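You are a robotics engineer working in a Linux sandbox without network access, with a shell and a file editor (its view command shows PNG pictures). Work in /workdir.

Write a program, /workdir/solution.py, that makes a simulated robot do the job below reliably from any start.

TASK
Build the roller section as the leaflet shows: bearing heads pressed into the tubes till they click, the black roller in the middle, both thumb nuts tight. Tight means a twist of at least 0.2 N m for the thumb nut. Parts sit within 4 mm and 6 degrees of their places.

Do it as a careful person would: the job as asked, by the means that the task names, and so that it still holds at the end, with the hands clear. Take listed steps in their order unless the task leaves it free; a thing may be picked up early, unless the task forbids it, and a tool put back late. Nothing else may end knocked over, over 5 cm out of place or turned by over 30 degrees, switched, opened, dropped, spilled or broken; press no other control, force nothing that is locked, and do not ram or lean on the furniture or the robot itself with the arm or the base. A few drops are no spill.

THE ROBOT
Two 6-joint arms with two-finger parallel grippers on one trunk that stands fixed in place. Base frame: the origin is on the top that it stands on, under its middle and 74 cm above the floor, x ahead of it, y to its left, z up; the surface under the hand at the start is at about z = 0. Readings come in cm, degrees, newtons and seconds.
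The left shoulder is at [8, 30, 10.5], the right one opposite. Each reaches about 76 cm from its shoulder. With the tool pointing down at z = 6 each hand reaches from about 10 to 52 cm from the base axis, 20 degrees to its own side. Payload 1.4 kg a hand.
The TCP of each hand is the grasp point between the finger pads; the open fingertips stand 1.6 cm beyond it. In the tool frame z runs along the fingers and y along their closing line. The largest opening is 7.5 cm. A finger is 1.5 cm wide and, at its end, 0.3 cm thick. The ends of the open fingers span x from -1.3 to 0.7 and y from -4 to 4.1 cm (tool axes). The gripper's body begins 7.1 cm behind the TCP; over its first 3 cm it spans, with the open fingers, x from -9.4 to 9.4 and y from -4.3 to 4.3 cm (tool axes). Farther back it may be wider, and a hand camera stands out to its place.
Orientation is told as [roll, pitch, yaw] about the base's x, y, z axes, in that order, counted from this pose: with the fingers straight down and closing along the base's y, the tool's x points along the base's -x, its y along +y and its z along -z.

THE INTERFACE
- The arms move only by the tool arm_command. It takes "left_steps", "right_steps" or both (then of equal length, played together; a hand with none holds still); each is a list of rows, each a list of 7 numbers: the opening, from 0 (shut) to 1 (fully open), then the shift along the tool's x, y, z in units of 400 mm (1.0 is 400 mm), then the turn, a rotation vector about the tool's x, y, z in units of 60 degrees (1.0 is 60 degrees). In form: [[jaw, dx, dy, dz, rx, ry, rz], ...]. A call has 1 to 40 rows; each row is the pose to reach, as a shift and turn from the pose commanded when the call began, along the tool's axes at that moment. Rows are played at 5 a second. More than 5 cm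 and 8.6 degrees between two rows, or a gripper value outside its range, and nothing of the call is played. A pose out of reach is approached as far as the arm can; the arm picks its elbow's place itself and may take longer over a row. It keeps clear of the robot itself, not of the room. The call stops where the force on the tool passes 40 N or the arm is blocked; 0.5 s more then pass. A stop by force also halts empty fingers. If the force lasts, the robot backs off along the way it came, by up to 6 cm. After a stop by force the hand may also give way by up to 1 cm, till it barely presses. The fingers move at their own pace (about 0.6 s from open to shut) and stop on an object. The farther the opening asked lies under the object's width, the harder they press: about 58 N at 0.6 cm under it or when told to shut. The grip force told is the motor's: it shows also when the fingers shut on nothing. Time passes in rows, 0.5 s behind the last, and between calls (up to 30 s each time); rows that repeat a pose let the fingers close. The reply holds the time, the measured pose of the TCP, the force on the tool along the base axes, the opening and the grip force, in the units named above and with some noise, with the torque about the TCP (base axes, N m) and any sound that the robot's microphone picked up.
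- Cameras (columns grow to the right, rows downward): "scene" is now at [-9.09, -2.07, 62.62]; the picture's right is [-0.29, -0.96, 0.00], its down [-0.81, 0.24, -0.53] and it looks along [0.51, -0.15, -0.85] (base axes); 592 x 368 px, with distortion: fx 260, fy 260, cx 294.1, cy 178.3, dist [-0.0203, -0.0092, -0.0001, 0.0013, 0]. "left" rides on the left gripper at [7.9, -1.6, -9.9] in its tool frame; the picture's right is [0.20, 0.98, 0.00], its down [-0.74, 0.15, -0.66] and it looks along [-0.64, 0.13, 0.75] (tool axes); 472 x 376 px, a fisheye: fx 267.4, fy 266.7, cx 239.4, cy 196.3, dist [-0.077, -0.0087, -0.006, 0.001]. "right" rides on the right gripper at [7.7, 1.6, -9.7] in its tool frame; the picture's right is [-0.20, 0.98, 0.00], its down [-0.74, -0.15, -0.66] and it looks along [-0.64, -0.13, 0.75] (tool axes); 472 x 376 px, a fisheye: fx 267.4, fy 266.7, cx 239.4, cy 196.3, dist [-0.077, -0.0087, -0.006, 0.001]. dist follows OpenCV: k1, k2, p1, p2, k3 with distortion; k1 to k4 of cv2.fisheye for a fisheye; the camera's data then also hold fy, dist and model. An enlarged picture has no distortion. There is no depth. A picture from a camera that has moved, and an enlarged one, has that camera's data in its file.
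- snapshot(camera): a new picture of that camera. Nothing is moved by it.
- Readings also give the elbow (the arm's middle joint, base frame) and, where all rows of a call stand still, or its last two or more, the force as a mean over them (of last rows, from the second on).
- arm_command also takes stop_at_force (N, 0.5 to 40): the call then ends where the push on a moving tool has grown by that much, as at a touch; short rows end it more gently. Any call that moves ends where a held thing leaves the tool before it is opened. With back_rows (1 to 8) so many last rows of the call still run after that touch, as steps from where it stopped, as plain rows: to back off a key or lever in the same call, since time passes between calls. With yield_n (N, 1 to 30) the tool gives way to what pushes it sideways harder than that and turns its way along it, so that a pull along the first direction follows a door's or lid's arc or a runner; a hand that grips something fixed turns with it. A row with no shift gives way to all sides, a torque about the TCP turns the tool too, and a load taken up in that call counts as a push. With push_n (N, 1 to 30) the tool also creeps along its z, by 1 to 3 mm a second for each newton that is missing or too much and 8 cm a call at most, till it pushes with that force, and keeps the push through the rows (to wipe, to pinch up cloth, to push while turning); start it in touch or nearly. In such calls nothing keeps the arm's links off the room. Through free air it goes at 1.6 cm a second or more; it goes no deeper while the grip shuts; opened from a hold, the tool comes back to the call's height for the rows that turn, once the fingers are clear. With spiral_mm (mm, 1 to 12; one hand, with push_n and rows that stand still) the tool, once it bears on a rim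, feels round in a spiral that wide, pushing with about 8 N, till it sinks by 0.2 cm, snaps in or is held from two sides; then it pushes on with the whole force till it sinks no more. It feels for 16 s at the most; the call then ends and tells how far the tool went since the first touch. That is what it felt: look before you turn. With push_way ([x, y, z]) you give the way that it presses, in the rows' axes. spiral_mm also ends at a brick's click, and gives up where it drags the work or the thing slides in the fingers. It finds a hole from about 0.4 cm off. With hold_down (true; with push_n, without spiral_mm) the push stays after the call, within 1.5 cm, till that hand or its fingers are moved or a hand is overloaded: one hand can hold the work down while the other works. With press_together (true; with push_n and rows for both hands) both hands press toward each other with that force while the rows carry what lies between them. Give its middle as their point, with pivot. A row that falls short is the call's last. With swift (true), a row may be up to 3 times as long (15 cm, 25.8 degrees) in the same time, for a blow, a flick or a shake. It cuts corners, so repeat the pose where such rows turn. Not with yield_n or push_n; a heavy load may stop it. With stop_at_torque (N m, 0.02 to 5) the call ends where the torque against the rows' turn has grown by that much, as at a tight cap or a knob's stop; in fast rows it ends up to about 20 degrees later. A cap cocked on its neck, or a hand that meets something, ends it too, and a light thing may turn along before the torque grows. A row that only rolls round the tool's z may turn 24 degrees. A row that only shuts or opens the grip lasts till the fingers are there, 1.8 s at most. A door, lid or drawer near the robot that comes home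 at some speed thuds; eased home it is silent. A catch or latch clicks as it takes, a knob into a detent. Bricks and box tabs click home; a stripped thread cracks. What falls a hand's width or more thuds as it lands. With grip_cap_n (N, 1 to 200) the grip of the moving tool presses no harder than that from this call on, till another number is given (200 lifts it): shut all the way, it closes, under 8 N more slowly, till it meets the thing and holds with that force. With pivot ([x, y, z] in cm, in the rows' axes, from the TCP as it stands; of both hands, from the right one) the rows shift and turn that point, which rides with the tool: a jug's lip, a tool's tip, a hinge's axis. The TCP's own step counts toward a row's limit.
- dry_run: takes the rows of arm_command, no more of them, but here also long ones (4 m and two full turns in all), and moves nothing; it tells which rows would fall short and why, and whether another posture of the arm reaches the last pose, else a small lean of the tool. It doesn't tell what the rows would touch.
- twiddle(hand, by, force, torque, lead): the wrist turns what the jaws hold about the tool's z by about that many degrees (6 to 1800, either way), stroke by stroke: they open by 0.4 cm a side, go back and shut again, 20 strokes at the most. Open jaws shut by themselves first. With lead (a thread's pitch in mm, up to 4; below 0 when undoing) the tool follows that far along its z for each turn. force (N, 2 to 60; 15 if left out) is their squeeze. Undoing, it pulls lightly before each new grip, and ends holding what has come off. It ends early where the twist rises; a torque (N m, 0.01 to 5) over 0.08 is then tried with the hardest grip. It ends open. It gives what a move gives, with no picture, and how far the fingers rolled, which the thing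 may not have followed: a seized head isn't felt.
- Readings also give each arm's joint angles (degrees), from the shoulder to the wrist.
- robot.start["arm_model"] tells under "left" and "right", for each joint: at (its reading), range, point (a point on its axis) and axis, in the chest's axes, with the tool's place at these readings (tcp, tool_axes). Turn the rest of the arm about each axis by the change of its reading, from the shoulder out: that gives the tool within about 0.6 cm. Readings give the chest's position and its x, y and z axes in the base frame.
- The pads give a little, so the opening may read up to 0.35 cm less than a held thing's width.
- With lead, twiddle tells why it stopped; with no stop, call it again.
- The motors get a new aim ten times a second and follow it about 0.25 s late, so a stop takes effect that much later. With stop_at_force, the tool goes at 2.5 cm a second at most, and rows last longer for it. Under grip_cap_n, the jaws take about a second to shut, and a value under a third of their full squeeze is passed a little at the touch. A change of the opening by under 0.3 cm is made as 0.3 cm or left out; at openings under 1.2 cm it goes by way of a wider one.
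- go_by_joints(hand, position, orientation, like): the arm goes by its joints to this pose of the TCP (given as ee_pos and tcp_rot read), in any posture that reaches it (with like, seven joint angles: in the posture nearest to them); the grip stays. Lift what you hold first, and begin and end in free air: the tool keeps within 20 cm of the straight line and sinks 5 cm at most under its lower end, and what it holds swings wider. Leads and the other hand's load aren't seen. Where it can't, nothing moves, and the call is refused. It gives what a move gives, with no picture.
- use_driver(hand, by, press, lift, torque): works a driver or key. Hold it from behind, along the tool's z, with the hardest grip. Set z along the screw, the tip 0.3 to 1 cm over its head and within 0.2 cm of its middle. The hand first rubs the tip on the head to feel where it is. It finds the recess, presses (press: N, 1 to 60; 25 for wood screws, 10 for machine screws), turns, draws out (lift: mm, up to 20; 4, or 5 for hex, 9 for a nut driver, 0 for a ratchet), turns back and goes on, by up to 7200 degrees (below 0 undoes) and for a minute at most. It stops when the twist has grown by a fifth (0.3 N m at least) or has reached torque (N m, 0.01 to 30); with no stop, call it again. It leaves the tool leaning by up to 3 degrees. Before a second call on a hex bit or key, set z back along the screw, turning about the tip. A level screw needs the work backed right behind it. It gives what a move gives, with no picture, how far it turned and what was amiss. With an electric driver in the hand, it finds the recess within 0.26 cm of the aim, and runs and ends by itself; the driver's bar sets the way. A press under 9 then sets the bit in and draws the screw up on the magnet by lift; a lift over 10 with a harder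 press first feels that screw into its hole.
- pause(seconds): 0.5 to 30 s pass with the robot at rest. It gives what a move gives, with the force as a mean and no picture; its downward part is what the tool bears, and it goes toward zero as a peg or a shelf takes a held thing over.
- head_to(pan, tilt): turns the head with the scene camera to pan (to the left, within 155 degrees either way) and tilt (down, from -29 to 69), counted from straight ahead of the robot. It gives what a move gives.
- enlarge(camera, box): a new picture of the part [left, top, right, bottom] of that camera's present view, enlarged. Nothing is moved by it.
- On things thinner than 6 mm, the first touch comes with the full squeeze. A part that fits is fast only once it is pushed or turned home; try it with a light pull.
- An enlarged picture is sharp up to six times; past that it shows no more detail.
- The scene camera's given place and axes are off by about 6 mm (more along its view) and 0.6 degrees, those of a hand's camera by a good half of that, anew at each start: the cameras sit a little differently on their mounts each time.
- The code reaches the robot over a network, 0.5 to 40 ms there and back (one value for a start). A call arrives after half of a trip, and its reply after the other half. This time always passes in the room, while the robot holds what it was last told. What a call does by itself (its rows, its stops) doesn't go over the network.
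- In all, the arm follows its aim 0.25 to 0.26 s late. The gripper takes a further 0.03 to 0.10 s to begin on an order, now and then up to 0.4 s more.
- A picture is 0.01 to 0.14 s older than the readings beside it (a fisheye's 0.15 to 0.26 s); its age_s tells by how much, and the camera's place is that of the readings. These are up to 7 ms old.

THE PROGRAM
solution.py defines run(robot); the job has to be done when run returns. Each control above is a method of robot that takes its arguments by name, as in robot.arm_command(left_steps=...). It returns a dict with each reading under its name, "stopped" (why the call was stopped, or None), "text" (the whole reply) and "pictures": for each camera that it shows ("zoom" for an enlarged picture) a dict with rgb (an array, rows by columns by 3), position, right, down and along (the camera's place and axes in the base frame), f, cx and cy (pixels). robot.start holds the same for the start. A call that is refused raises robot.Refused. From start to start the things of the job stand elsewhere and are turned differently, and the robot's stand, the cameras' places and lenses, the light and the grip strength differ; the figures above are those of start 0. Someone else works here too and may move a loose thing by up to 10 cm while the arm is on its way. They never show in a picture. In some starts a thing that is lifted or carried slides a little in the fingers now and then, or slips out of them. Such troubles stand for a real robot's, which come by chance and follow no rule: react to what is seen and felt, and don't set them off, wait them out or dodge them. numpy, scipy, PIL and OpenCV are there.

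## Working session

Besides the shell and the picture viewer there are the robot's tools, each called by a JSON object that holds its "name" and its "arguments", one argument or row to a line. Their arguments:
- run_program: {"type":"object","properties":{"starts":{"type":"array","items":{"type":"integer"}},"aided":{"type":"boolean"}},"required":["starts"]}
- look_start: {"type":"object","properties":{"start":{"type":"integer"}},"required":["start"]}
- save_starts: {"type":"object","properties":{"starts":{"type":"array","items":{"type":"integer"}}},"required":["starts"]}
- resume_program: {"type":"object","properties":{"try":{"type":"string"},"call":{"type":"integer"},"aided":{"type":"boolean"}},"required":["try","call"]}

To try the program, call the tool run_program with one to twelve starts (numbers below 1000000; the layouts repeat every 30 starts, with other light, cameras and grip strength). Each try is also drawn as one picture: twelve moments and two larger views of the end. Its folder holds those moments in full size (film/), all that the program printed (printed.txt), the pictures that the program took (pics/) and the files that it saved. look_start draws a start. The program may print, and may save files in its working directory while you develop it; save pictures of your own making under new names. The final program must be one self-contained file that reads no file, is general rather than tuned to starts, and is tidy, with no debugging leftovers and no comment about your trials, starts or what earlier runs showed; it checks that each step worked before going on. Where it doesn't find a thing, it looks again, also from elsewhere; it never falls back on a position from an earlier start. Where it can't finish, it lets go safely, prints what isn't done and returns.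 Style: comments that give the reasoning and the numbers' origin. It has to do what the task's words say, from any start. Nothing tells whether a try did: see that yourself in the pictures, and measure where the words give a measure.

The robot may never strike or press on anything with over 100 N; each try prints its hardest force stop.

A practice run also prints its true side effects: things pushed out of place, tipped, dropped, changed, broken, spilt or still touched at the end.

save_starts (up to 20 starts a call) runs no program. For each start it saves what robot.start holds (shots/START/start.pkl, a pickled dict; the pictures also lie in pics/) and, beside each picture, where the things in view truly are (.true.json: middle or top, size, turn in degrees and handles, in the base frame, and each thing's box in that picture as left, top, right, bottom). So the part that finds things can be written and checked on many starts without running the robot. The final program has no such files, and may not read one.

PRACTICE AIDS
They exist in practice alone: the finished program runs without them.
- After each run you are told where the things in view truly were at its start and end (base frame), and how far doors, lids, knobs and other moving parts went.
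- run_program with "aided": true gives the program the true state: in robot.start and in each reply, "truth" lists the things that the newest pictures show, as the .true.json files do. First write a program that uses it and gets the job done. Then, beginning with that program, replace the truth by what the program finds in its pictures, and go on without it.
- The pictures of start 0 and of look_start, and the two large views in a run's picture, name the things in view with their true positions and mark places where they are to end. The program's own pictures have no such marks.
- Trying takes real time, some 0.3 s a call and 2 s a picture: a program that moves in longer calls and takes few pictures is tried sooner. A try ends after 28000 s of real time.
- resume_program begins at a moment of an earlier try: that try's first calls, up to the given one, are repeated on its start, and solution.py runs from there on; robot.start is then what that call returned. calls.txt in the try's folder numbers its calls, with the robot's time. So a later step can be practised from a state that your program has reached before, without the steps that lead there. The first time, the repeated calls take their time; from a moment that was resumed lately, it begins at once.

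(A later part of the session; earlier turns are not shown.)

```bash
cd /workdir; cat src/p8*.py
```

```text
# ---------------------------------------------------------------- picking and placing

STAND_OFF = 5       # a hand stops this far before a grasp, looks, and then comes straight
LEEWAY = 1.2        # the fingers open at least this much wider than a thing
PAD_GIVE = .15      # the opening reads about this much less than a held thing's width
LIFT = STUD_TOP - WALL_TOP + .5     # frees a part even from a stud


def backed(tool, by):
    return tool @ pose(-by * Z)


def strain(q, slack):
    """How awkward postures are: best are joints in mid range and an elbow that is not stretched."""
    cost = (4 * np.maximum(1 - slack / (15 * DEG), 0) + (q[..., 4] / .9) ** 2 + (q[..., 5] / 2.2) ** 2
            + np.maximum(-q[..., 2] / .3 - 1.5, 0))
    return np.where(slack > 4 * DEG, cost, np.inf)


class Goal:
    """Poses, any of which will do for a thing, and the arms that may bring it there from `lift` above.

    `drawback(arm, q, tools)` is a further cost of doing the work in some postures.
    """

    def __init__(self, poses, arms, lift, drawback=None, in_the_way=(), costs=0):
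        self.poses, self.arms, self.lift = poses.reshape(-1, 4, 4), arms, lift
        self.drawback, self.in_the_way = drawback, list(in_the_way)
        self.costs = np.broadcast_to(costs, poses.shape[:-2]).ravel()


class Hands(Cell):
    """Getting things into a hand with a grasp that suits what is to be done, and putting them down."""

    def rate(self, arm, thing, goal, grasps=None):
        """For each grasp, the cost of the best of the goal's poses, and that pose."""
        grasps = grasps or thing.kind.grasps
        tools = goal.poses[:, None] @ grasps.poses
        q = arm.true.backward(tools)
        costs = np.full(q.shape[:2], np.inf)
        rows, columns = np.nonzero(arm.true.slack(q) > 4 * DEG)
        if len(rows):
            tools, q = tools[rows, columns], q[rows, columns]
            back, above = (arm.true.backward(T) for T in (backed(tools, STAND_OFF), shifted(tools, goal.lift * Z)))
            cost = strain(q, np.min([arm.true.slack(each) for each in (q, back, above)], 0)) + goal.costs[rows]
            cost += goal.drawback(arm, q, tools) if goal.drawback else 0
            best = np.argsort(cost)[:min(3500, np.isfinite(cost).sum())]
            obstacles = self.surroundings(arm.held, thing) + goal.in_the_way
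            least_room = max(.1 - .15 * self.setbacks, -.5)     # a finger that brushes something is better than giving up
            for width in set(grasps.widths):
                some, room = best[grasps.widths[columns[best]] == width], 1.2
                for postures, wider in ((q, LEEWAY), (back, LEEWAY), (q, 0)):
                    room = np.minimum(room, arm.room(postures[some], obstacles, width + wider, far=1.2))
                    some, room = some[room > least_room], room[room > least_room]
                costs[rows[some], columns[some]] = cost[some] + 3 * (1.2 - room) ** 2
        return costs.min(0) + grasps.costs, goal.poses[costs.argmin(0)]

    def rate_held(self, arm, goal):
        grasp = Grasps([inverse(arm.grip)], [arm.held_width + PAD_GIVE], [0])
        costs, poses = self.rate(arm, arm.held, goal, grasp)
        return costs[0], poses[0]

    def lying(self, thing, T=None):
        return Goal((thing.T if T is None else T) @ thing.kind.turns, self.arms, 3)

    def move(self, arm, tool):
        self.travel(arm, arm.true.backward(tool))

    # Looking closely.

    def locate(self, view, thing, cov):
        """Correct a thing's pose by a hand's view, if that shows it; a round thing keeps its turn about its axis."""
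        sight = self.sight(view, thing, cov)
        twins = [other for other in self.all_of(thing.shape) if other is not thing]
        if not sight.clear or any(norm(twin.T[:3, 3] - sight.T[:3, 3]) < 1.5 for twin in twins):
            return False
        thing.T = sight.T if thing.shape is GUIDE else nearest_turn(sight.T, thing.T)
        holder = self.holder(thing)
        if holder:
            holder.grip = inverse(holder.tool()) @ thing.T
        return True

    def check_grip(self, arm, view=None):
        """See how a thing sits in the fingers: centred between them, but perhaps slid or turned."""
        thing = arm.held
        if arm.has_lost():
            raise Setback(f'the {thing.name} has left the fingers')
        lever = np.eye(6)
        lever[:3, 3:] = np.cross(np.eye(3), arm.tool()[:3, 3] - thing.T[:3, 3])     # it turns about the pads
        self.locate(view or self.close_up(arm, thing.skin()), thing,
                    lever @ spread((.5, .15, .5), (2, 8, 2), arm.tool()) @ lever.T)

    def find_again(self, thing):
        """Look from above for a thing that is not where it was; someone may have moved it by 10 cm."""
        self.lose(thing)
        found = self.look_around(thing.shape, [thing.middle()])
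        if not found:
            self.decoys.append(thing)
            raise Setback(f'the {thing.name} is not where it was seen')
        self.things[self.things.index(found)], thing.T = thing, found.T

    def in_stock(self, *shapes):
        """The known parts of some shapes; if there are none, all of the top is searched."""
        for shape in shapes:
            if not self.all_of(*shapes) and shape in self.missing:
                for arm in self.arms:
                    self.free(arm)
                self.take_stock()
                if not self.all_of(shape) and not self.look_around(shape, LOOKOUTS):
                    self.decoys = []        # one of them may have been the real thing after all
                    self.find_missing(self.survey(), [shape], SURE - .2)
        if not self.all_of(*shapes):
            raise Setback(f'no {KINDS[shapes[0]].name} is in sight')
        return self.all_of(*shapes)

    # Single moves.

    def widest(self, arm, tool, width, thing):
        """The widest opening that leaves the fingers room."""
        q, obstacles = arm.true.backward(tool[None]), self.obstacles(arm, thing)
        openings = np.minimum(width + np.array([2.4, 1.8, LEEWAY]), OPEN)
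        return openings[np.argmax([arm.room(q, obstacles, opening, far=.6)[0] for opening in openings])]

    def take(self, arm, thing, grasp, width):
        """From the stand-off, close the fingers on a thing."""
        tool = thing.T @ grasp
        arm.opening = self.widest(arm, tool, width, thing)
        arm.slide(backed(tool, 2.8))
        arm.settle(backed(tool, 2.8), within=.25, tries=2)
        arm.slide(tool, .15)
        arm.settle(tool, within=.15, tries=3, upright=1)
        off = (inverse(arm.tool()) @ tool)[1, 3]
        arm.jaws(0)
        note('  took', thing.name, arm.width(), width, gap(arm.tool(), tool)[:3])
        if abs(arm.width() + PAD_GIVE - width) > .4:
            self.let_go(arm, thing, width)
            raise Setback(f'the fingers missed the {thing.name}')
        arm.held, arm.held_width, arm.grip = thing, arm.width(), pose(-off * Y) @ inverse(arm.tool()) @ thing.T

    def let_go(self, arm, thing, width=None):
        """Open and draw back along the fingers."""
        arm.held = None
        arm.relax()
        arm.jaws(self.widest(arm, arm.tool(), width or arm.held_width + PAD_GIVE, thing))
        arm.draw_off(-STAND_OFF * arm.tool()[:3, 2])

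    def pick(self, arm, thing, uses):
        """Pick a thing up with the grasp that is best now and, by the costs `uses`, later.

        If it lies too far from where it was thought to be, the hand stays empty and its pose is corrected.
        """
        costs, poses = self.rate(arm, thing, self.lying(thing))
        best = np.argmin(costs + uses)
        grasp = thing.kind.grasps.only([best])
        thing.T = planned = poses[best]
        note('pick', arm.hand, thing.name, thing.middle(), costs[best], uses[best], grasp.poses[0][:3, 3], grasp.poses[0][:3, 2])
        arm.opening = min(grasp.widths[0] + 3.5, OPEN)
        self.move(arm, backed(planned @ grasp.poses[0], STAND_OFF))
        large = thing.shape.size > 10       # a survey tells the turn of a large thing well, but not where it ends
        if not self.locate(self.close_up(arm, thing.skin()), thing,
                           spread((.7, .7, 1.3), 4, thing.T) if large else spread(.7, 10)):
            return self.find_again(thing)
        moved = norm(thing.skin() - carry(planned, thing.shape.skin)).max()
        if moved < .5 or moved < 2 and self.rate(arm, thing, Goal(thing.T, [arm], 3), grasp)[0][0] < costs[best] + 2.5:
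            self.take(arm, thing, grasp.poses[0], grasp.widths[0])
            arm.draw_off(LIFT * Z, .15)
            self.check_grip(arm)

    def hover(self, arm, goal):
        """Carry what a hand holds to above the goal's best pose, and return that pose."""
        cost, T = self.rate_held(arm, goal)
        if np.isinf(cost):
            raise Setback(f'the {arm.held.name} cannot be set down as it is held')
        note('hover', arm.hand, arm.held.name, cost, T[:3, 3], T[:3, 2], (T @ inverse(arm.grip))[:3, 2])
        self.move(arm, shifted(T, goal.lift * Z) @ inverse(arm.grip))
        return T

    def lower(self, arm, goal):
        """Set what a hand holds down on the top or in a cradle, and keep hold of it."""
        T = self.hover(arm, goal)
        self.check_grip(arm)
        ends = carry(arm.grip, arm.held.shape.ends)
        arm.slide(shifted(T, 1.2 * Z) @ inverse(arm.grip), .15)
        arm.settle(shifted(T, .8 * Z) @ inverse(arm.grip), ends, within=.2, tries=3)
        arm.slide(shifted(T, -.25 * Z) @ inverse(arm.grip), .1)       # the top's height is known to about that

    def put_down(self, arm, goal):
        self.lower(arm, goal)
        self.let_go(arm, arm.held)

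    def plan_meeting(self, giver, taker, uses):
        """The giver's posture, and the taker's grasp and width, for passing a thing over; None if there is none."""
        thing = giver.held
        grasps, turns = thing.kind.grasps, thing.kind.turns
        choices = RANDOM.permutation(np.argwhere(np.tile(np.isfinite(uses), (len(turns), 1))))[:900]
        holds, widths = turns[choices[:, 0]] @ grasps.poses[choices[:, 1]], grasps.widths[choices[:, 1]]
        fist, room = Cloud(giver.true.hand_balls(giver.width() + LEEWAY / 2)), np.ones(len(holds))
        for i, (hold, width) in enumerate(zip(holds, widths)):
            balls = taker.true.hand_balls(width + LEEWAY / 2)
            room[i] = min((fist.distance(carry(giver.grip @ hold, balls[:, :3])) - balls[:, 3]).min(), 1)
        costs = uses[choices[:, 1]] + 4 * (1 - room) ** 2
        keep = np.flatnonzero(room > .25)[np.argsort(costs[room > .25])][:200]
        # The hands meet between the arms, high enough to be clear of all that stands on the top.
        first = RANDOM.uniform(*(giver.true.limits + (15 * DEG, -15 * DEG)).T, (150000, 6))
        tools = giver.true.forward(first)
        near = (np.abs(tools[:, :3, 3] - (27, 0, 19)) < (10, 10, 4)).all(1) & (tools[:, 2, 2] < .2)
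        first, tools = first[near][:500], tools[near][:500]
        second = taker.true.backward(tools[:, None] @ giver.grip @ holds[keep])
        total = strain(first, giver.true.slack(first))[:, None] + strain(second, taker.true.slack(second)) + costs[keep]
        obstacles = self.surroundings(thing)
        for i, j in zip(*np.unravel_index(np.argsort(total, None)[:min(150, np.isfinite(total).sum())], total.shape)):
            mine, theirs = (np.array([q, arm.true.backward(backed(arm.true.forward(q), STAND_OFF))])
                            for arm, q in ((giver, first[i]), (taker, second[i, j])))
            links = Cloud(giver.true.balls(first[i], 0)[2 * len(FINGER):] + (0, 0, 0, 1))
            if (min(giver.true.slack(mine).min(), taker.true.slack(theirs).min()) > 8 * DEG
                    and giver.room(mine, obstacles, None, thing.shape, giver.grip).min() > 2
                    and taker.room(theirs, obstacles + [links], widths[keep[j]]).min() > 1):
                note('hand over', giver.hand, thing.name, total[i, j], room[keep[j]], first[i] / DEG, second[i, j] / DEG, holds[keep[j]][:3, 3], holds[keep[j]][:3, 2])
                return first[i], holds[keep[j]], widths[keep[j]]
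        return None

    def hand_over(self, giver, uses):
        """Pass a thing to the other hand in the air, if that can take it with a grasp of finite `uses`."""
        thing, taker = giver.held, self.other(giver)
        meeting = self.plan_meeting(giver, taker, uses)
        if meeting is None:
            return False
        q, hold, width = meeting
        self.travel(giver, q)
        self.check_grip(giver)
        giver.busy, taker.opening = True, min(width + 3.5, OPEN)
        self.move(taker, backed(thing.T @ hold, STAND_OFF))
        self.locate(self.close_up(taker, thing.skin()), thing, spread(.4, 2))
        self.take(taker, thing, hold, width)
        giver.busy, giver.held = False, None
        taker.push(0 * Z)       # it takes up the weight
        self.let_go(giver, thing)
        self.check_grip(taker)
        return True

    # Choosing the moves.

    def spots(self, room, radii, count):
        """Bare places on the top, best those at the given distances from the left and right arms' feet."""
        spots = self.bare[self.bare[:, 3] > room, :3]
        for thing in self.things + self.fixtures:
            if not self.holder(thing):
                spots = spots[thing.distance(spots + Z) > room]
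        costs = sum((norm(spots - arm.true.foot[:3, 3]) - radius) ** 2 for arm, radius in zip(self.arms, radii))
        chosen = []
        for spot in spots[np.argsort(costs)]:
            if len(chosen) < count and all(norm(spot - other) > 3.5 for other in chosen):
                chosen.append(spot)
        return chosen

    def rests(self, thing, uses=None):
        """Where to put a thing down so that it can be picked up for a use, given by its costs by arm and grasp.

        A rest that does not lead to the use at once counts 25; of these, the most upright is a step toward it.
        """
        others = self.surroundings(thing)

        def vacant(T):
            skin = carry(T, thing.shape.skin)
            return all(other.distance(skin).min() > (-.4 if other in self.all_of(BOARD) else .8) for other in others)

        places = [(resting(thing.shape, way, spot, 0), cost) for spot in self.spots(3.5, (33, 33), 4)
                  for ways, cost in thing.kind.rests for way in ways]
        places = [(T, cost) for T, cost in places if vacant(T)]
        if thing.shape in STEEL + BLACK:
            for cradle in [board.T @ T for board in self.all_of(BOARD) for T in board.cradles]:
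                for flip in FLIPS:
                    places += [(T, 0) for T in cradle @ flip @ pose(np.outer((0, -1.5, 1.5), Z)) if vacant(T)][:1]
        if not places:
            raise Setback(f'there is no place to put the {thing.name}')
        costs = [cost + min([25] + [(self.rate(arm, thing, self.lying(thing, T))[0] + use).min()
                                    for arm, use in (uses or {}).items()]) for T, cost in places]
        return Goal(np.array([T for T, _ in places])[:, None] @ thing.kind.turns, self.arms, 3, costs=np.c_[costs])

    def free(self, arm):
        if arm.held:
            self.put_down(arm, self.rests(arm.held))

    def regrasp(self, holder, uses):
        """Bring a held thing nearer to a use, by way of the other hand or of the top."""
        thing, other = holder.held, self.other(holder)
        rest = self.rests(thing, uses)
        cost = self.rate_held(holder, rest)[0]
        if other in uses and not other.held and cost > uses[other].min() + 12 and self.hand_over(holder, uses[other]):
            return
        if np.isfinite(cost):
            return self.put_down(holder, rest)
        self.free(other)
        if not self.hand_over(holder, self.rate(other, thing, rest)[0]):
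            raise Setback(f'the {thing.name} cannot be turned')

    def fetch(self, thing, goal, pick=True):
        """Get a thing into a hand that can bring it to the goal, and return that arm.

        Without `pick` it is only made to lie so that one grasp serves both ends.
        """
        costs = {arm: self.rate(arm, thing, goal)[0] for arm in goal.arms}
        least = np.min(list(costs.values()))
        if np.isinf(least):
            raise Setback(f'no hand can bring the {thing.name} to its place')
        for limit in least + np.arange(3, 9, .5):       # the longer it takes, the poorer a grasp will do
            uses = {arm: np.where(cost < limit, cost, np.inf) for arm, cost in costs.items()}
            holder = self.holder(thing)
            if holder:
                if holder in uses and self.rate_held(holder, goal)[0] < limit + 1:
                    return holder
                self.regrasp(holder, uses)
                continue
            picks = {arm: self.rate(arm, thing, self.lying(thing))[0] for arm in self.arms}
            if np.isinf(list(picks.values())).all():
                self.find_again(thing)      # seen from close by it may lie otherwise, or be something else
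                raise Setback(f'no hand can get at the {thing.name}')
            if all(np.isinf(picks[arm] + use).all() for arm, use in uses.items()):
                rest = self.rests(thing, uses)
                uses = {arm: np.minimum(self.rate(arm, thing, rest)[0], 40) for arm in self.arms}
            elif not pick:
                return None
            arm = min(uses, key=lambda arm: (picks[arm] + uses[arm]).min())
            if arm.held:
                self.free(arm)
            else:
                self.pick(arm, thing, uses[arm])
        raise Setback(f'the {thing.name} could not be fetched')

    def handiest(self, shape, goal):
        """The loose thing of a shape that is in a hand, or else easiest to bring to a goal."""
        things = self.in_stock(shape)
        uses = {arm: np.minimum(self.rate(arm, things[0], goal)[0], 30) for arm in goal.arms}
        return min(things, key=lambda thing: -1 if self.holder(thing) else min(
            (self.rate(arm, thing, self.lying(thing))[0] + use).min() for arm, use in uses.items()))

    def withdraw(self):
        """After a setback, take the hands out of whatever they are in, the upper one first."""
        for arm in sorted(self.arms, key=lambda arm: -arm.tool()[2, 3]):
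            arm.busy = arm.aim_sure = False
            if arm.held and arm.has_lost():
                self.lose(arm.held)
                arm.held = None
            arm.relax()
            if arm.held:
                arm.draw_off(LIFT * Z)
            elif arm.room(arm.q()[None], self.obstacles(arm))[0] < 2:
                arm.jaws(max(arm.opening, arm.width() + LEEWAY * (arm.opening == 0)))
                arm.draw_off(-STAND_OFF * arm.tool()[:3, 2])
```

```bash
cd /workdir; cat src/p9*.py
```

```text
# ---------------------------------------------------------------- the job

ROLLER_HEIGHT = NOTCH_FLOOR + AXLE_RADIUS
GUIDE_TOP = WALL_TOP + 2 * GUIDE_HALF[0]
NUT_DROP = .6       # a nut slips this far over its stud's tip before the thread takes
# The leaflet's steps: each part with its seat in the frame. The roller farthest from the robot comes first.
STEPS = ([(name, shapes[2], pose((x * NOTCH_PITCH, 0, ROLLER_HEIGHT), 90 * DEG * X)) for name, shapes, x in (
             ('the first steel roller', STEEL, 1), ('the black roller', BLACK, 0), ('the second steel roller', STEEL, -1))]
         + [(f'the {name} guide', GUIDE, pose(side * STUD * Y + (GUIDE_TOP - GUIDE_HALF[0]) * Z, 90 * DEG * Y))
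            for name, side in (('first', 1), ('second', -1))]
         + [(f'the {name} thumb nut', NUT, pose(side * STUD + GUIDE_TOP * Z)) for name, side in (('first', 1), ('second', -1))])
PRESSING_HAND = Shape([rod(2.6, (0, 6)), rod(4, (6, 12)), rod(7, (12, 30))], pitch=9)    # room kept over a tube
STUD_ROOM = Shape([rod(.9, (WALL_TOP, STUD_TOP + .3), at=side * STUD[:2]) for side in (1, -1)], pitch=9)
# Where a part does not go in at once, places round the first aim are tried, as far apart as a bevel catches.
AROUND = pose(np.vstack([np.zeros((2, 3)), .2 * circle(4), .35 * circle(6)]))
TIGHT = .4          # N m; twice what is asked, since friction blurs the twist that is felt by about 0.1
STROKE_STEP, STROKE_OPENING = 4 * DEG, 4.6


def heads_in(tube):
    return (STEEL if tube.shape in STEEL else BLACK).index(tube.shape)


def off_upright(weight):
    return lambda arm, q, tools: weight * angle(tools[:, :3, 2], -Z)


class Job(Hands):

    def __init__(self, robot):
        super().__init__(robot)
        self.done = 0

    # Putting a part into its seat, which is a pose in the frame of another thing, the base.

    def see_seat(self, arm, base, seat, points):
        """Where a hand's camera has a seat. One picture shows it and the held part, so the arm's errors drop out."""
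        around = carry(base.T @ seat, points[:, None] + 2.6 * circle(8)).reshape(-1, 3)
        fixed = base is self.frame
        view = self.close_up(arm, np.vstack([arm.held.skin(), around]) if arm.held else around, 6 if fixed else .8)
        if arm.held:
            self.check_grip(arm, view)
        sight = self.sight(view, base, spread(.15, .3) if fixed else spread(.4, 1))
        if not sight.clear:
            raise Setback(f'the {base.name} is not where it should be')
        return (sight.T if fixed else nearest_turn(sight.T, base.T)) @ seat

    def line_up(self, arm, base, seat, points, height):
        """Bring some points of the held part to a height over their places; returns the seat's pose."""
        for _ in range(3):
            T = self.see_seat(arm, base, seat, points)
            T = T if arm.held.shape is GUIDE else nearest_turn(T, arm.held.T)
            tool = shifted(T, height * Z) @ inverse(arm.grip)
            far = norm(gap(tool, arm.tool())[:3]) > .6
            if far:
                arm.slide(shifted(tool, .2 * Z), .1)
            arm.settle(tool, carry(arm.grip, points))
            if not far:
                break
        return T

    def descents(self, arm, base, seats, points, above, below):
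        """Lower the held part toward one seat after the other, and tell each time how high its points stay."""
        for seat in seats:
            T = self.line_up(arm, base, seat, points, above)
            arm.slide(shifted(T, below * Z) @ inverse(arm.grip), .06)
            if below < 0:       # it is meant to touch: the joints' friction alone could hold it up by 0.4 cm
                arm.push(-4 * Z)
            self.check_grip(arm)
            note('  descent', arm.held.name, (carry(arm.held.T, points) - carry(T, points)).ravel(), self.reply[arm.hand + '_contact_force'])
            yield (carry(arm.held.T, points) - carry(T, points))[:, 2].max()
            arm.slide(shifted(T, (above + .4) * Z) @ inverse(arm.grip), .1)

    def insert(self, arm, seats, points, above, below):
        """Lower the held part till it is down; on an edge it would stay more than 1 cm higher."""
        if not any(height < max(below, 0) + .6 for height in self.descents(arm, self.frame, seats, points, above, below)):
            raise Setback(f'the {arm.held.name} does not go into its place')

    # Bearing heads.

    def head_goal(self, mouth, in_the_way):
        def wrist_load(arm, q, tools):      # the wrist is soft: a push should pass close by its joints
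            return norm(arm.true.torques(q, Z, 30 * Z)[:, 3:])

        return Goal(mouth @ KINDS[HEAD].turns, [self.right], PLUG + .9, wrist_load, in_the_way)

    def plan_press(self, tube):
        """Where the left hand is to stand a tube, open end up, so that the right one can press a head into it."""
        upright = pose((TUBE_END + AXLE_TOP) * Z) @ FLIPS[1:] if heads_in(tube) else pose(TUBE_END * Z) @ FLIPS
        plans = []
        for spot in self.spots(4, (40, 32), 6):
            mouth = pose(spot + upright[0, :3, 3] + TUBE_END * Z)
            stand = Goal(shifted(upright, spot)[:, None] @ tube.kind.turns, [self.left], 2,
                         in_the_way=[Thing(PRESSING_HAND, mouth)])
            costs, poses = self.rate(self.left, tube, stand)
            best = costs.argmin()
            if np.isfinite(costs[best]):
                q = self.left.true.backward(poses[best] @ tube.kind.grasps.poses[best])
                press = self.head_goal(mouth, [Thing(tube.shape, poses[best]),
                                               Cloud(self.left.true.balls(q, 2 * TUBE_RADIUS) + (0, 0, 0, .5))])
                plans.append((costs[best] + self.rate(self.right, tube, press, KINDS[HEAD].grasps)[0].min(), stand, press))
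        if not any(np.isfinite(plan[0]) for plan in plans):
            raise Setback('there is no room to press')
        note('plans', np.array([plan[0] for plan in plans]))
        return min(plans, key=lambda plan: plan[0] + self.setbacks * RANDOM.random())[1:]

    def press_head(self, tube):
        left, right = self.arms
        self.in_stock(HEAD)
        stand, press = self.plan_press(tube)
        self.fetch(tube, stand, pick=False)
        head = self.handiest(HEAD, press)
        self.fetch(head, press)
        self.fetch(tube, stand)
        self.fetch(head, press)         # it was put aside if the tube needed both hands
        self.lower(left, stand)
        left.busy = True
        left.push(-3 * Z, left.grip[:3, 3])
        end = FLIPS[int(tube.T[2, 2] < 0)] @ pose(TUBE_END * Z)
        self.hover(right, self.head_goal(tube.T @ end, self.body(left)))
        # The plug's tapered end goes in freely; its last 0.4 cm need the push.
        if not any(height < .7 and self.click_home(right)
                   for height in self.descents(right, tube, end @ AROUND[:6], -PLUG * Z[None], PLUG + .3, .2)):
            raise Setback('the bearing head does not click home')
        self.things.remove(head)
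        tube.T = tube.T @ end @ pose(-TUBE_END * Z)
        tube.shape = (STEEL if tube.shape in STEEL else BLACK)[heads_in(tube) + 1]
        left.grip = inverse(left.tool()) @ tube.T
        self.let_go(right, tube)
        left.busy = False
        right.park()
        left.draw_off(2 * Z, .15)
        self.check_grip(left)
        checkpoint(self, 'pressed')

    def click_home(self, arm):
        """Push harder by steps till the click is heard, at about 22 N; the robot stops by itself at 40 N."""
        self.heard = ''
        for force in (10, 18, 24, 29, 33, 37):
            stop = arm.push(-force * Z, arm.grip[:3, 3])
            note('  push', force, arm.held.T[:3, 3], self.reply[arm.hand + '_contact_force'], self.heard)
            if 'snap' in self.heard or stop:
                break
        return 'snap' in self.heard

    # Each of the next three leaves a part in its seat, still held, and returns the arm.

    def lay_roller(self, shape, seat):
        roller = max(self.in_stock(*(STEEL if shape in STEEL else BLACK)[::-1]),
                     key=lambda tube: (heads_in(tube), -tube.T[0, 3]))
        while heads_in(roller) < 2:
            self.press_head(roller)
        goal = Goal((self.frame.T @ seat @ FLIPS)[:, None] @ roller.kind.turns, self.arms, 2.8, off_upright(2),
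                    [Thing(STUD_ROOM, self.frame.T)])
        arm = self.fetch(roller, goal)
        seat = inverse(self.frame.T) @ self.hover(arm, goal)
        # The hubs, of radius 1.2, have 0.2 cm of play between the walls; they stay over them while it is lined up.
        self.insert(arm, seat @ pose(np.outer((0, 0, .15, -.15, .3, -.3), Z)), np.outer((-WALL_IN, WALL_IN), Z),
                    WALL_TOP + 1.2 + .25 - ROLLER_HEIGHT, -.3)
        return arm

    def lay_guide(self, shape, seat):
        stud = STUD * np.sign(seat[1, 3] * STUD[1])

        def off_stud(arm, q, tools):        # held at the stud's hole, that hole is steered best
            return .3 * norm(tools[:, :2, 3] - carry(self.frame.T, stud[None])[0, :2])

        goal = Goal((self.frame.T @ seat @ FLIPS)[:, None] @ KINDS[shape].turns, self.arms, LIFT + .4, off_stud)
        arm = self.fetch(self.handiest(shape, goal), goal)
        seat = inverse(self.frame.T) @ self.hover(arm, goal)
        hole, pin = carry(inverse(seat), np.array([stud, stud * (-1, 1, 1)]) + WALL_TOP * Z)
        self.insert(arm, AROUND @ seat, np.array([hole, hole, hole, pin]), STUD_TOP - WALL_TOP + .3, PIN_TOP - WALL_TOP + .5)
        # On its stud it can only swing; a degree is 0.13 cm at the pin.
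        swings = pose(stud) @ spin(Z, np.array([0, 0, 1.5, -1.5, 3, -3]) * DEG) @ pose(-stud)
        self.insert(arm, swings @ seat, np.array([hole, pin]), PIN_TOP - WALL_TOP + .3, -.3)
        return arm

    def lay_nut(self, shape, seat):
        """Its small drop is felt, not seen: a first touch beside the hole tells how high the stud's tip is."""
        seat = shifted(seat, (STUD_TOP - NUT_DROP - GUIDE_TOP) * Z)
        goal = Goal(self.frame.T @ seat @ KINDS[shape].turns, self.arms, NUT_DROP + 1.2, off_upright(6))
        arm = self.fetch(self.handiest(shape, goal), goal)
        self.hover(arm, goal)
        # A touch toward one of the fingers cannot turn the nut between them.
        beside = pose(.6 * unit((inverse(self.frame.T) @ arm.tool())[:3, 1] * (X + Y)))
        face, tip = arm.grip[None, :3, 3], STUD_TOP - .2        # the arm's height is true to about 0.2 cm
        for attempt, _ in enumerate(self.descents(arm, self.frame, [beside, *AROUND] @ seat, np.zeros((1, 3)), NUT_DROP + .3, -.3)):
            height = carry(arm.tool(), face)[0, 2]
            note('  touch', height, true_error(arm.held))
            tip = max(tip, height)
            if attempt and .6 * NUT_DROP < tip - height < 2 * NUT_DROP:       # lower still, it has missed the stud
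                return arm
        raise Setback('the thumb nut does not go over its stud')

    # Tightening.

    def plan_strokes(self, nut, T, arms):
        """The arm and the tool poses of the longest clockwise stroke about a nut's seat.

        The fingers stand beside the wrist's axis, so all joints take part. Far out, the hand has to lean.
        """
        plans = []
        for arm in arms:
            for lean in range(-30, 31, 5):
                # The fingertips stay 0.9 cm over the guide and reach the knurl all along the nut's way.
                hold = pose(1.25 * Z, (180 - lean) * DEG * Y) @ pose(-1.25 * Z)
                tools = T @ spin(-Z, np.arange(0, 4 * np.pi, STROKE_STEP)) @ hold
                q = arm.true.backward(tools)
                good = np.minimum(arm.true.slack(q), arm.true.slack(arm.true.backward(backed(tools, 3)))) > 4 * DEG
                good[1:] &= np.abs(np.diff(q, axis=0)).max(1) < 2 * STROKE_STEP
                good[good] = arm.room(q[good], self.surroundings(nut), STROKE_OPENING) > .3
                run = max(np.split(np.arange(len(good)), np.flatnonzero(~good)), key=len)[1:]
                plans.append((len(run) * STROKE_STEP - 3 * abs(lean) * DEG if len(run) > 8 else -np.inf, arm, tools[run]))
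        merit, arm, tools = max(plans, key=lambda plan: plan[0])
        if np.isinf(merit):
            raise Setback('no hand can turn the thumb nut')
        note('strokes', arm.hand, len(tools) * STROKE_STEP / DEG, angle(tools[0, :3, 2], -Z) / DEG, T[:3, 3])
        return arm, tools

    def stroke(self, arm, path, drags):
        """Turn the held nut along a path till it is tight; `drags` gathers the twists felt while it runs free.

        The twist is the wrist's spring times its lag. On the guide it grows by only 0.013 N m a degree, so
        steps of 32 degrees, and of 8 once it grows, do not overshoot much.
        """
        at, twist = 0, TIGHT / 2
        while at < len(path) - 1 and twist < TIGHT:
            to = at + (2 if twist > TIGHT / 4 else 8)
            arm.follow(path[at:to + 1], force=-1.5 * Z)     # a light push lets the thread take
            felt = STIFFNESS[5] * (arm.aim[5] - arm.motors[5])
            at, twist = to, felt - np.median(drags)
            note('   twist', at, felt, twist, (arm.tool()[:3, 3] - arm.true.forward(path[min(at, len(path) - 1)])[:3, 3]))
            if twist < TIGHT / 4:
                drags.append(felt)
        return min(at, len(path) - 1), twist >= TIGHT

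    def tighten(self, nut, seat):
        """Screw a nut down, stroke by stroke, till two grips in a row find it tight."""
        arm, tools = self.plan_strokes(nut, self.frame.T @ seat, self.arms)
        self.free(arm)
        arm.opening = STROKE_OPENING
        self.move(arm, backed(tools[len(tools) // 2], 3))
        T = self.see_seat(arm, self.frame, seat, np.zeros((1, 3)))
        tools = self.plan_strokes(nut, T, [arm])[1]
        self.move(arm, backed(tools[0], 3))
        arm.slide(backed(tools[0], .3), .15)
        # The way back is a little higher, since a fast hand sags.
        path, way_back = arm.true.backward(tools), arm.true.backward(backed(tools, .3))
        drags, turned, tight = [STIFFNESS[5] * FRICTION[5] + .05] * 3, 0, 0
        while tight < 2:
            if turned > 2 * np.pi * 13:     # it needs 7 turns at most, at a pitch of 0.1 cm
                raise Setback('the thumb nut does not get tight')
            arm.settle(tools[0], within=.15, tries=2, upright=1)
            arm.jaws(0)
            if abs(arm.width() + PAD_GIVE - 2 * NUT_RADIUS) > .4:
                raise Setback('the fingers missed the thumb nut')
            at, stopped = self.stroke(arm, path, drags)
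            turned, tight = turned + at * STROKE_STEP, tight + 1 if stopped else 0
            note('  stroke', turned / DEG, tight, np.median(drags), true_error(nut, self.frame.T @ seat), true_error(self.frame))
            arm.relax()
            arm.jaws(STROKE_OPENING)
            arm.follow(np.vstack([arm.q(), way_back[at::-1]]), 1.6)
        arm.draw_off(-STAND_OFF * arm.tool()[:3, 2])
        nut.T = T
        if self.locate(self.close_up(arm, nut.skin(), 3), nut, spread(.3, 2)) and nut.T[2, 3] > T[2, 3] + .45:
            raise Setback('the thumb nut has jammed above the guide')

    # The whole.

    def seated(self, shape, seat):
        """The part that sits in a seat, if any; one that rests on an edge is 1.4 cm too high or more."""
        ends = carry(self.frame.T @ seat, shape.ends)
        return next((part for part in self.all_of(shape) if not self.holder(part)
                     and cdist(ends, carry(part.T, shape.ends)).min(1).max() < 1.2), None)

    def next_step(self):
        _, shape, seat = STEPS[self.done]
        part = self.seated(shape, seat)
        if not part:
            arm = {GUIDE: self.lay_guide, NUT: self.lay_nut}.get(shape, self.lay_roller)(shape, seat)
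            part = arm.held
            self.let_go(arm, part)
            if not (self.locate(self.close_up(arm, part.skin(), 2), part, spread(.3, 2)) and self.seated(shape, seat)):
                raise Setback(f'the {part.name} has not stayed in its place')
        if shape is NUT:
            checkpoint(self, 'nut on')
            self.tighten(part, seat)
        self.done += 1
        self.things.remove(part)
        self.frame.shape = Assembly([(FRAME, pose())] + [step[1:] for step in STEPS[:self.done]])
        checkpoint(self, f'done {self.done}')

    def build(self):
        """Each step, and each new try at one, begins with a fresh look at everything."""
        while self.done < len(STEPS) and self.setbacks < 10:
            try:
                if self.setbacks:
                    self.withdraw()
                self.take_stock()
                for arm in self.arms:
                    if not arm.calibrated:
                        self.calibrate(arm)
                        checkpoint(self, 'calibrated')
                self.next_step()
                self.setbacks = 0
            except Setback as setback:
                print(f'{STEPS[self.done][0]}: {setback}')
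                note('SETBACK', setback)
                self.setbacks += 1

    def wind_up(self):
        """Put down what is held, and take the hands away."""
        for attempt in range(4):
            try:
                if attempt or self.setbacks:
                    self.withdraw()
                for arm in self.arms:
                    if arm.held and attempt > 1:        # no good place is in reach: set it down where it is
                        arm.draw_off(-(arm.held.skin()[:, 2].min() - BOARD_TOP / 2) * Z)
                        self.let_go(arm, arm.held)
                    self.free(arm)
                return self.survey()
            except Setback as setback:
                print(f'clearing up: {setback}')
        return None


def run(robot):
    job = Job(robot)
    job.build()
    view = job.wind_up()
    if job.done < len(STEPS):
        print('Not done:', ', '.join(step[0] for step in STEPS[job.done:]))
    elif view is None or np.isinf(job.drift(view, job.frame)):
        print('All steps were done, but the last look does not confirm the result.')
    else:
        print('The roller section is built.')
```

```bash
cd /workdir; cat tmp/w.py; echo ------; cat tmp/fake.py; echo ------; cat tmp/k7.py; echo -----; cat tmp/k9.py; echo ----; cat tmp/k6.py; echo ---; cat tmp/k3.py; echo; cat tmp/k5.py
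```

```text
import sys,pickle,json,time,glob
for f in sorted(glob.glob('/workdir/src/p[0-9]*.py')): exec(compile(open(f).read(),f,'exec'))
src=open('/workdir/tmp/v.py').read(); exec(src[src.index('np.set_print'):])
def note(*a): print(*[f'{x:.2f}' if isinstance(x,(float,np.floating)) else x for x in a])
class Run:
    def __init__(s,name):
        s.dir=glob.glob(f'/workdir/runs/{name}*')[0] if not glob.glob(f'/workdir/runs/{name}') else f'/workdir/runs/{name}'; d=pickle.load(open(s.dir+'/dbg.pkl','rb')); s.__dict__.update(d); s.start=int(s.dir.split('start')[1].split('_')[0])
    def picture(s,i):
        p=dict(s.views[i][0]); n=p['rgb']
        f=s.dir+'/'+n if isinstance(n,str) else sorted((f for f in glob.glob(f'{s.dir}/pics/*.png') if '/000_' not in f),key=lambda f:int(f.split('/')[-1].split('_')[0]))[n-1]
        p['rgb']=cv2.imread(f)[...,::-1].copy(); return p
    def view(s,i): return View(s.picture(i),*s.views[i][1:])
    def start_reply(s):
        r=dict(s.log[0][2]); r['pictures']={c:dict(p,rgb=np.zeros(p['rgb'],np.uint8)) for c,p in r['pictures'].items()}; return r
    def cell(s):
        class R: start=s.start_reply(); Refused=KeyError
        return Cell(R)
    def shape(s,n): return eval(n)
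    def show(s,f,size=450,**k):
        v=s.view(f['view']); return overlay(v,[(s.shape(f['shape']),f['T'])],others=[O(s.shape(n),T) for n,T in f['others'] if n],size=size,label=f"{f['n']} {f['shape']} {f['edges']:.2f} {f['colour']:.2f} {f['count']}",**k)
def tiles_of(d,first=0,n=8):
    fs=sorted(glob.glob(d+'/pics/*_zoom.png'),key=lambda f:int(f.split('/')[-1].split('_')[0]))[first:first+n]
    return [dict(json.load(open(f[:-3]+'json')),rgb=cv2.imread(f)[...,::-1].copy()) for f in fs]
def surveys(names):
    for name in names:
        d=f'/workdir/runs/{name}'; t=tiles_of(d); R=Run(name); yield R.start,View(stitched(t),camera_pose(t[0]),R.views[0][2])
SURVEYS=['013_start0','013_start2','013_start8','013_start14','013_start17','013_start18','012_start13']

def ASM(n): return Assembly([(FRAME,pose())]+[st[1:] for st in STEPS[:n]])
import re
def run_surveys(R):
    """(view index, last call before, steps done, frame pose)"""
    txt=open(R.dir+'/out.txt').read(); done=[(int(a),int(b)) for a,b in re.findall(r"\[(\d+)\|\d+\] CHECKPOINT done (\d)",txt)]
    fr=re.findall(r"\[(\d+)\|\d+\] frame [\d.]+ \[(.*?)\] \[(.*?)\]",txt); calls=[]; k=0
    for i,(n,a,r) in enumerate(R.log):
        if n=='enlarge' and a['camera']=='scene':
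            k+=1
            if k%8==0: calls.append(i)
    idx=[i for i,v in enumerate(R.views) if isinstance(v[0]['rgb'],str)]; out=[]
    for i,n in zip(idx,calls):
        f=[f for f in fr if int(f[0])<=n]; p,x=(np.array(a.split(),float) for a in f[-1][1:])
        out.append((i,n,max([0]+[b for a,b in done if a<n]),pose(p*(1,1,0),np.arctan2(x[1],x[0])*Z)))
    return out
------
exec(open('/workdir/tmp/w.py').read())
import traceback
VERB=len(sys.argv)==2; LOG=[]
_note=note
def note(*a):
    if a[0] in('pick','hover','hand over','plans','strokes'): LOG.append(a)
    if VERB and 'settle' not in str(a[0]) and 'sight' not in str(a[0]): _note(f'[{F.t:.0f}]',*a)
def true_error(*a): return ''
def checkpoint(*a): pass
class Fake:
    Refused=KeyError
    def __init__(s,start):
        s.start=start; s.r=dict(start,stopped=None,text=''); s.t=0; s.n=0
    def put(s,a,q):
        T=a.read.forward(q); s.r=dict(s.r); s.r[a.hand+'_ee_pos']=T[:3,3]; s.r[a.hand+'_tcp_rot']=Rotation.from_matrix(T[:3,:3]*(-1,1,-1)).as_euler('xyz',degrees=True); s.r['heard']=''
    def arm_command(s,left_steps=None,right_steps=None,**k):
        a=c.left if left_steps else c.right; rows=np.array(left_steps or right_steps); s.t+=.5+.2*len(rows); s.n+=1
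        T=a.read.forward(a.aim)@pose(rows[-1,1:4]*40,rows[-1,4:]*60*DEG); q=a.read.backward(T); q=q-a.load(q)/STIFFNESS
        if not s.pushing: s.put(a,q)
        w=rows[-1,0]*OPEN; s.r[a.hand+'_grip_width']=w if w>0 else s.w[a.hand]-.15
        if s.pushing: s.r=dict(s.r,heard='snap')
        return s.r
    pushing=False; w={}
    def go_by_joints(s,**k): return s.r
    def pause(s,seconds): s.t+=1; return s.r
FRICTION*=0; LOAD_FRICTION*=0; SAG*=0; PLAY[:]=1e-7
_take=Hands.take
def take(s,arm,thing,grasp,width): F.w[arm.hand]=width; _take(s,arm,thing,grasp,width)
Hands.take=take
_push=Arm.push
def push(s,*a,**k):
    F.pushing=True; r=_push(s,*a,**k); F.pushing=False; return r
Arm.push=push
Cell.sight=lambda s,view,thing,cov: Sight(thing.T,cov,1,1,99)
def lay_nut(s,shape,seat):
    seat = shifted(seat, (STUD_TOP - NUT_DROP - GUIDE_TOP) * Z)
    goal = Goal(s.frame.T @ seat @ KINDS[shape].turns, s.arms, NUT_DROP + 1.2, off_upright(6))
    arm = s.fetch(s.handiest(shape, goal), goal); s.hover(arm, goal); LOG.append(('pick',arm.hand,'deg',0,angle(arm.tool()[:3,2],-Z)/DEG))
    next(s.descents(arm, s.frame, [seat], np.zeros((1, 3)), NUT_DROP + .3, -0.)); return arm
Job.lay_nut=lay_nut
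def stroke(s,arm,path,drags):
    arm.follow(path[:3]); s.held=None; return 2,True
Job.stroke=stroke
_ps=Job.plan_strokes
def ps(s,nut,T,arms):
    for a in arms: F.w[a.hand]=2.62
    return _ps(s,nut,T,arms)
Job.plan_strokes=ps
def look(s,arm,box=None): F.t+=1; return 1
Cell.look=look
def build(s):
    global c,F
    F=Fake(pickle.load(open(f'/workdir/shots/{s}/start.pkl','rb'))); c=Job(F); th=[]
    for a in c.arms: a.true.foot=nudged(a.read.foot,np.array([.5,0,0,0,-1*DEG,0]))
    for t in truth(s):
        if 'size' not in t: continue
        sh,T=tpose(t)
        if sh is None or any(x.shape is sh and norm(x.T[:3,3]-T[:3,3])<1 for x in th): continue
        if t['tilt']>5 and sh in(HEAD,NUT,GUIDE):
            m=np.array(t['centre']); ax=Z if sh is not GUIDE or t['tilt']<45 else None
            axis=spin(Z,RANDOM.uniform(0,6.3))[:3,0] if sh is not GUIDE else T[:3,2] if t['tilt']>45 else T[:3,1]
            T=pose(m)@spin(axis,t['tilt']*DEG)@pose(-m)@T
        th.append(Thing(sh,T))
    c.frame=[t for t in th if t.shape is FRAME][0]
    if c.frame.T[:3,0]@(1,-.3,0)<0: c.frame.T=c.frame.T@spin(Z,np.pi)
    B=[t for t in th if t.shape is BLACK[0]][0].T[:3,3]*(1,1,0); o=B-(29.9,14,0)
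    th=[t for t in th if t.shape is not BOARD]+[Thing(BOARD,pose(o+(37.3,19.8,0))),Thing(BOARD,pose(o+(37.5,-35.5,0))),Thing(BLOCK,pose(o+(43,28,1.2))),Thing(LEAFLET,pose(o+(54.8,-8,0),LEAFLET_LEAN*DEG*Y))]
    c.things=th; c.missing=[]; c.leaflet=th.pop(); [c.note_cradle(t) for t in th if t.shape in(STEEL[0],BLACK[0])]
    inv=pickle.load(open('/workdir/tmp/inv0.pkl','rb')); c.clutter=[Cloud(b+np.r_[o,0]) for b in inv['clutter']]
    g=np.array([(x,y,0,9.) for x in range(8,50,2) for y in range(-40,40,2)]); c.bare=g
    for a in c.arms: F.put(a,np.array([105*a.side,15,-5,62,0,0])*DEG); a.aim=np.array([105*a.side,15,-5,62,0,0])*DEG
    c.call('pause',seconds=1); return c
def brief():
    o=[]
    for a in LOG:
        if a[0]=='strokes': o.append(f'@{a[1][0].upper()}{a[2]:.0f}/{a[3]:.0f}'); continue
        o.append('|' if a[0]=='plans' else f"{dict(pick='^',hover='v').get(a[0],'>>')}{a[1][0].upper()}{a[2].split()[-1][0]}{a[4] if a[0]=='pick' else a[3]:.0f}")
    LOG.clear(); return ' '.join(o)
for s in map(int,sys.argv[1:]):
    c=build(s); t=time.time()
    try:
        while c.done<7:
            c.next_step(); LOG.append(('plans',))
            for a in c.arms: a.park()
        e='ok'
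    except Setback as x: e='SETBACK '+str(x)
    except Exception: e=traceback.format_exc()[-900:]
    print(s,e,f'sim {F.t:.0f} cpu {time.time()-t:.0f}',brief(),flush=True)
------
exec(open('/workdir/tmp/w.py').read())
import os
EP=[]
for d in sorted(glob.glob('/workdir/runs/028_*')):
    if not os.path.exists(d+'/dbg.pkl'): continue
    L=open(d+'/out.txt').read().split('\n'); ep=None
    for l in L:
        if re.search('hover.*thumb',l): ep=dict(run=d.split('/')[-1],start=int(l[1:l.index('|')]),touch=[]); EP.append(ep)
        elif ' touch ' in l: ep['touch'].append((int(l[1:l.index('|')]),float(l.split('touch')[1].split()[0])))
        elif 'has not stayed' in l and ep: ep['bad']=True
def bestfit(R,n,pre):
    fs=[f for f in R.fits if f['n']==n and f['shape'].startswith(pre)]
    return max(fs,key=lambda f:f['edges']+.5*min(f['colour'],.8)) if fs else None
if __name__=='__main__' and len(sys.argv)==1:
  for k,ep in enumerate(EP):
    if not ep['touch']: continue
    R=Run(ep['run']); good=ep if not ep.get('bad') else EP[k+1]
    stud=bestfit(R,good['touch'][-1][0],'NUT')['T'][:3,3]; print(ep['run'],'bad' if ep.get('bad') else '', 'stud',stud)
    prev=ep['start']
    for n,h in ep['touch']:
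        z=bestfit(R,n,'NUT'); ns=[f['n'] for f in R.fits if prev<f['n']<n and f['shape'].startswith('ASM')]; prev=n
        fr=bestfit(R,ns[-1],'ASM'); w=bestfit(R,ns[-1],'NUT'); V=R.views[fr['view']][1]; Vz=R.views[z['view']][1]
        S=min((carry(fr['T'],(s*STUD+STUD_TOP*Z)[None])[0] for s in (1,-1)),key=lambda p:norm(p-stud))
        ray=unit(S-V[:3,3]); tip=bestfit(R,ep['touch'][0][0],'NUT')['T'][2,3]
        S2=S+ray*(tip-S[2])/ray[2]; G=min((carry(fr['guess'],(s*STUD+STUD_TOP*Z)[None])[0] for s in (1,-1)),key=lambda p:norm(p-stud))
        dn=V[:3,:3]@((inverse(V)@w['T'])[:3,3]-(inverse(Vz)@z['T'])[:3,3])
        print(f'  {n} h {h:.2f} z {z["T"][2,3]:.2f} nut-stud',(z['T'][:3,3]-stud)[:2],'| wide nut err',dn,'| fit',(S-stud)[:2],f'{S[2]:.2f}','slid',(S2-stud)[:2],'prior',(G-stud)[:2],'ray',ray)
-----
src=open('/workdir/tmp/k7.py').read(); exec(src[:src.index("if __name__")])
def regrad(v,g):
    planes=cv2.GaussianBlur((v.rgb.astype(np.float32)/255)**g,(0,0),.8); v.lx,v.ly=(cv2.Sobel(planes,cv2.CV_32F,i,1-i)/8 for i in (1,0))
_off=View.offsets
def offsets(s,pixels,normals,reach):
    f=_off(s,pixels,normals,reach)
    if not hasattr(s,'lx'): return f
    steps=np.arange(-2,2.1,.25); where=(pixels[:,None]+(np.where(f<90,f,0)[:,None]+steps)[...,None]*normals[:,None]).astype(np.float32)
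    dx,dy=(cv2.remap(d,where,None,cv2.INTER_CUBIC) for d in (s.lx,s.ly)); nx,ny=normals.T[:,:,None,None]; a=norm(dx*nx+dy*ny)
    w=(a/a.max(1,keepdims=True))**8
    return np.where(f<90,f+(w*steps).sum(1)/w.sum(1),99)
View.offsets=offsets
out={}
for k,ep in enumerate(EP):
    if not ep['touch'] or ep.get('bad'): continue
    R=Run(ep['run']); n=ep['touch'][-1][0]; prev=ep['touch'][-2][0]; n0=prev
    z=bestfit(R,n0,'NUT'); ns=[f['n'] for f in R.fits if prev<f['n']<n and f['shape'].startswith('ASM')]
    w=bestfit(R,ns[-1],'NUT'); fr=bestfit(R,ns[-1],'ASM'); last=bestfit(R,n,'NUT'); vs=[R.view(f['view']) for f in (z,w,last)]; line=ep['run'][4:]
    for g in (0,1,1.6,2.2):
        Ts=[]
        for v,f in zip(vs+vs[1:2],(z,w,last,fr)):
            if g: regrad(v,g)
            Ts.append(fit(v,R.shape(f['shape']),f['T'],4*f['cov'],[O(R.shape(a),T) for a,T in f['others'] if a],search=False).T)
        d=[norm(T[:3,3]-v.T[:3,3]) for T,v in zip(Ts,vs)]; stud=Ts[2][:3,3]
        S=min((carry(Ts[3],(s*STUD+STUD_TOP*Z)[None])[0] for s in (1,-1)),key=lambda p:norm(p-stud))
        line+=f' | {d[0]:.2f} {d[1]-d[0]:+.2f} z{Ts[0][2,3]:.2f} {(S-stud)[:2]} {S[2]:.2f}'
    print(line,f'zoom {vs[0].lens.focal[0]/267:.1f}')
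----
exec(open('/workdir/tmp/w.py').read())
R=Run(sys.argv[1]); ims=[]
for n in map(int,sys.argv[2:]):
    fs=[f for f in R.fits if f['n']==n]; v=R.view(fs[0]['view']); im=np.ascontiguousarray(v.rgb[...,::-1].copy()); k=800/im.shape[1]; im=cv2.resize(im,None,fx=k,fy=k,interpolation=cv2.INTER_CUBIC)
    done=set()
    for f in fs:
        if f['shape'] in done: continue
        done.add(f['shape'])
        for p in v.project(f['T'],v.edges(R.shape(f['shape']),f['T'],[O(R.shape(a),T) for a,T in f['others'] if a])[0]): cv2.circle(im,(int((p[0]+.5)*k),int((p[1]+.5)*k)),1,(255,0,255) if len(done)==1 else (0,0,255),-1)
    ims.append(im)
sheet(ims,cols=2)
---
exec(open('/workdir/tmp/w.py').read())
R=Run('028_start4'); c=R.cell(); a=c.left; d=np.load('tmp/reached.npz'); Q,S=d['Q'],d['S']
def feats(Q):
    q=Q[:,:6]*DEG; fr=a.read.frames(q)
    # in the upper arm's frame
    hb=a.read.hand_balls(7.5); P=carry(inverse(fr[1])@fr[6],hb[:,:3])
    z=np.clip(P[...,2],0,26.4); du=(norm(P-z[...,None]*Z)-hb[:,3]); 
    P0=carry(inverse(fr[0])@fr[6],hb[:,:3]); z0=np.clip(P0[...,2],0,10.5); db=norm(P0-z0[...,None]*Z)-hb[:,3]
    return du.min(1),db.min(1),hb[du.argmin(1)],P[np.arange(len(q)),du.argmin(1)],hb[db.argmin(1)],P0[np.arange(len(q)),db.argmin(1)]
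f=feats(S)
for i in (0,1,9,10,19): print(S[i],[x[i] for x in f])
f=feats(Q); print()
for i in np.argsort(f[0])[:60:3]: print(Q[i],[x[i] for x in f])
print()
for i in np.argsort(f[1])[:60:4]: print(Q[i],[x[i] for x in f])

exec(open('/workdir/tmp/w.py').read())
import os
best={}; bad=None
for d in sorted(glob.glob('/workdir/runs/02[78]_*')):
    if not os.path.exists(d+'/dbg.pkl'): continue
    R=Run(d.split('/')[-1]); c=R.cell()
    nF=2*len(FINGER); nH=len(c.left.true.hand_balls(0)); nP=nF+len(PALM)
    parts={'finger':slice(0,nF),'palm':slice(nF,nF+16),'motor':slice(nF+16,nP),'cam':slice(nP,nH),'wrist':slice(nH,nH+4),'fore':slice(nH+4,nH+10),'upper':slice(nH+10,None)}
    for i,(n,k,r) in enumerate(R.log):
        if 'left_ee_pos' not in r or n!='arm_command': continue
        if norm(np.array(r['left_ee_pos'])-r['right_ee_pos'])>30: continue
        q=[a.read.backward(Chain.tool_reading(r,a.hand)) for a in c.arms]
        B=[a.read.balls(x,r[a.hand+'_grip_width']) for a,x in zip(c.arms,q)]
        D=cdist(B[0][:,:3],B[1][:,:3])-B[0][:,3:]-B[1][:,3]
        M={(a,b):min(D[parts[a],parts[b]].min(),D[parts[b],parts[a]].min()) for a in parts for b in parts if a<=b}
        if d.endswith('028_start6') and i>800:
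            if 'other arm' in r['text'] and bad is None: bad=M
        else:
            for kk,v in M.items(): best[kk]=min(best.get(kk,(99,)),(v,d[-11:],i))
for kk in sorted(bad,key=bad.get)[:16]: print(kk,f'{bad[kk]:.1f} others {best[kk][0]:.1f}',best[kk][1:])
```

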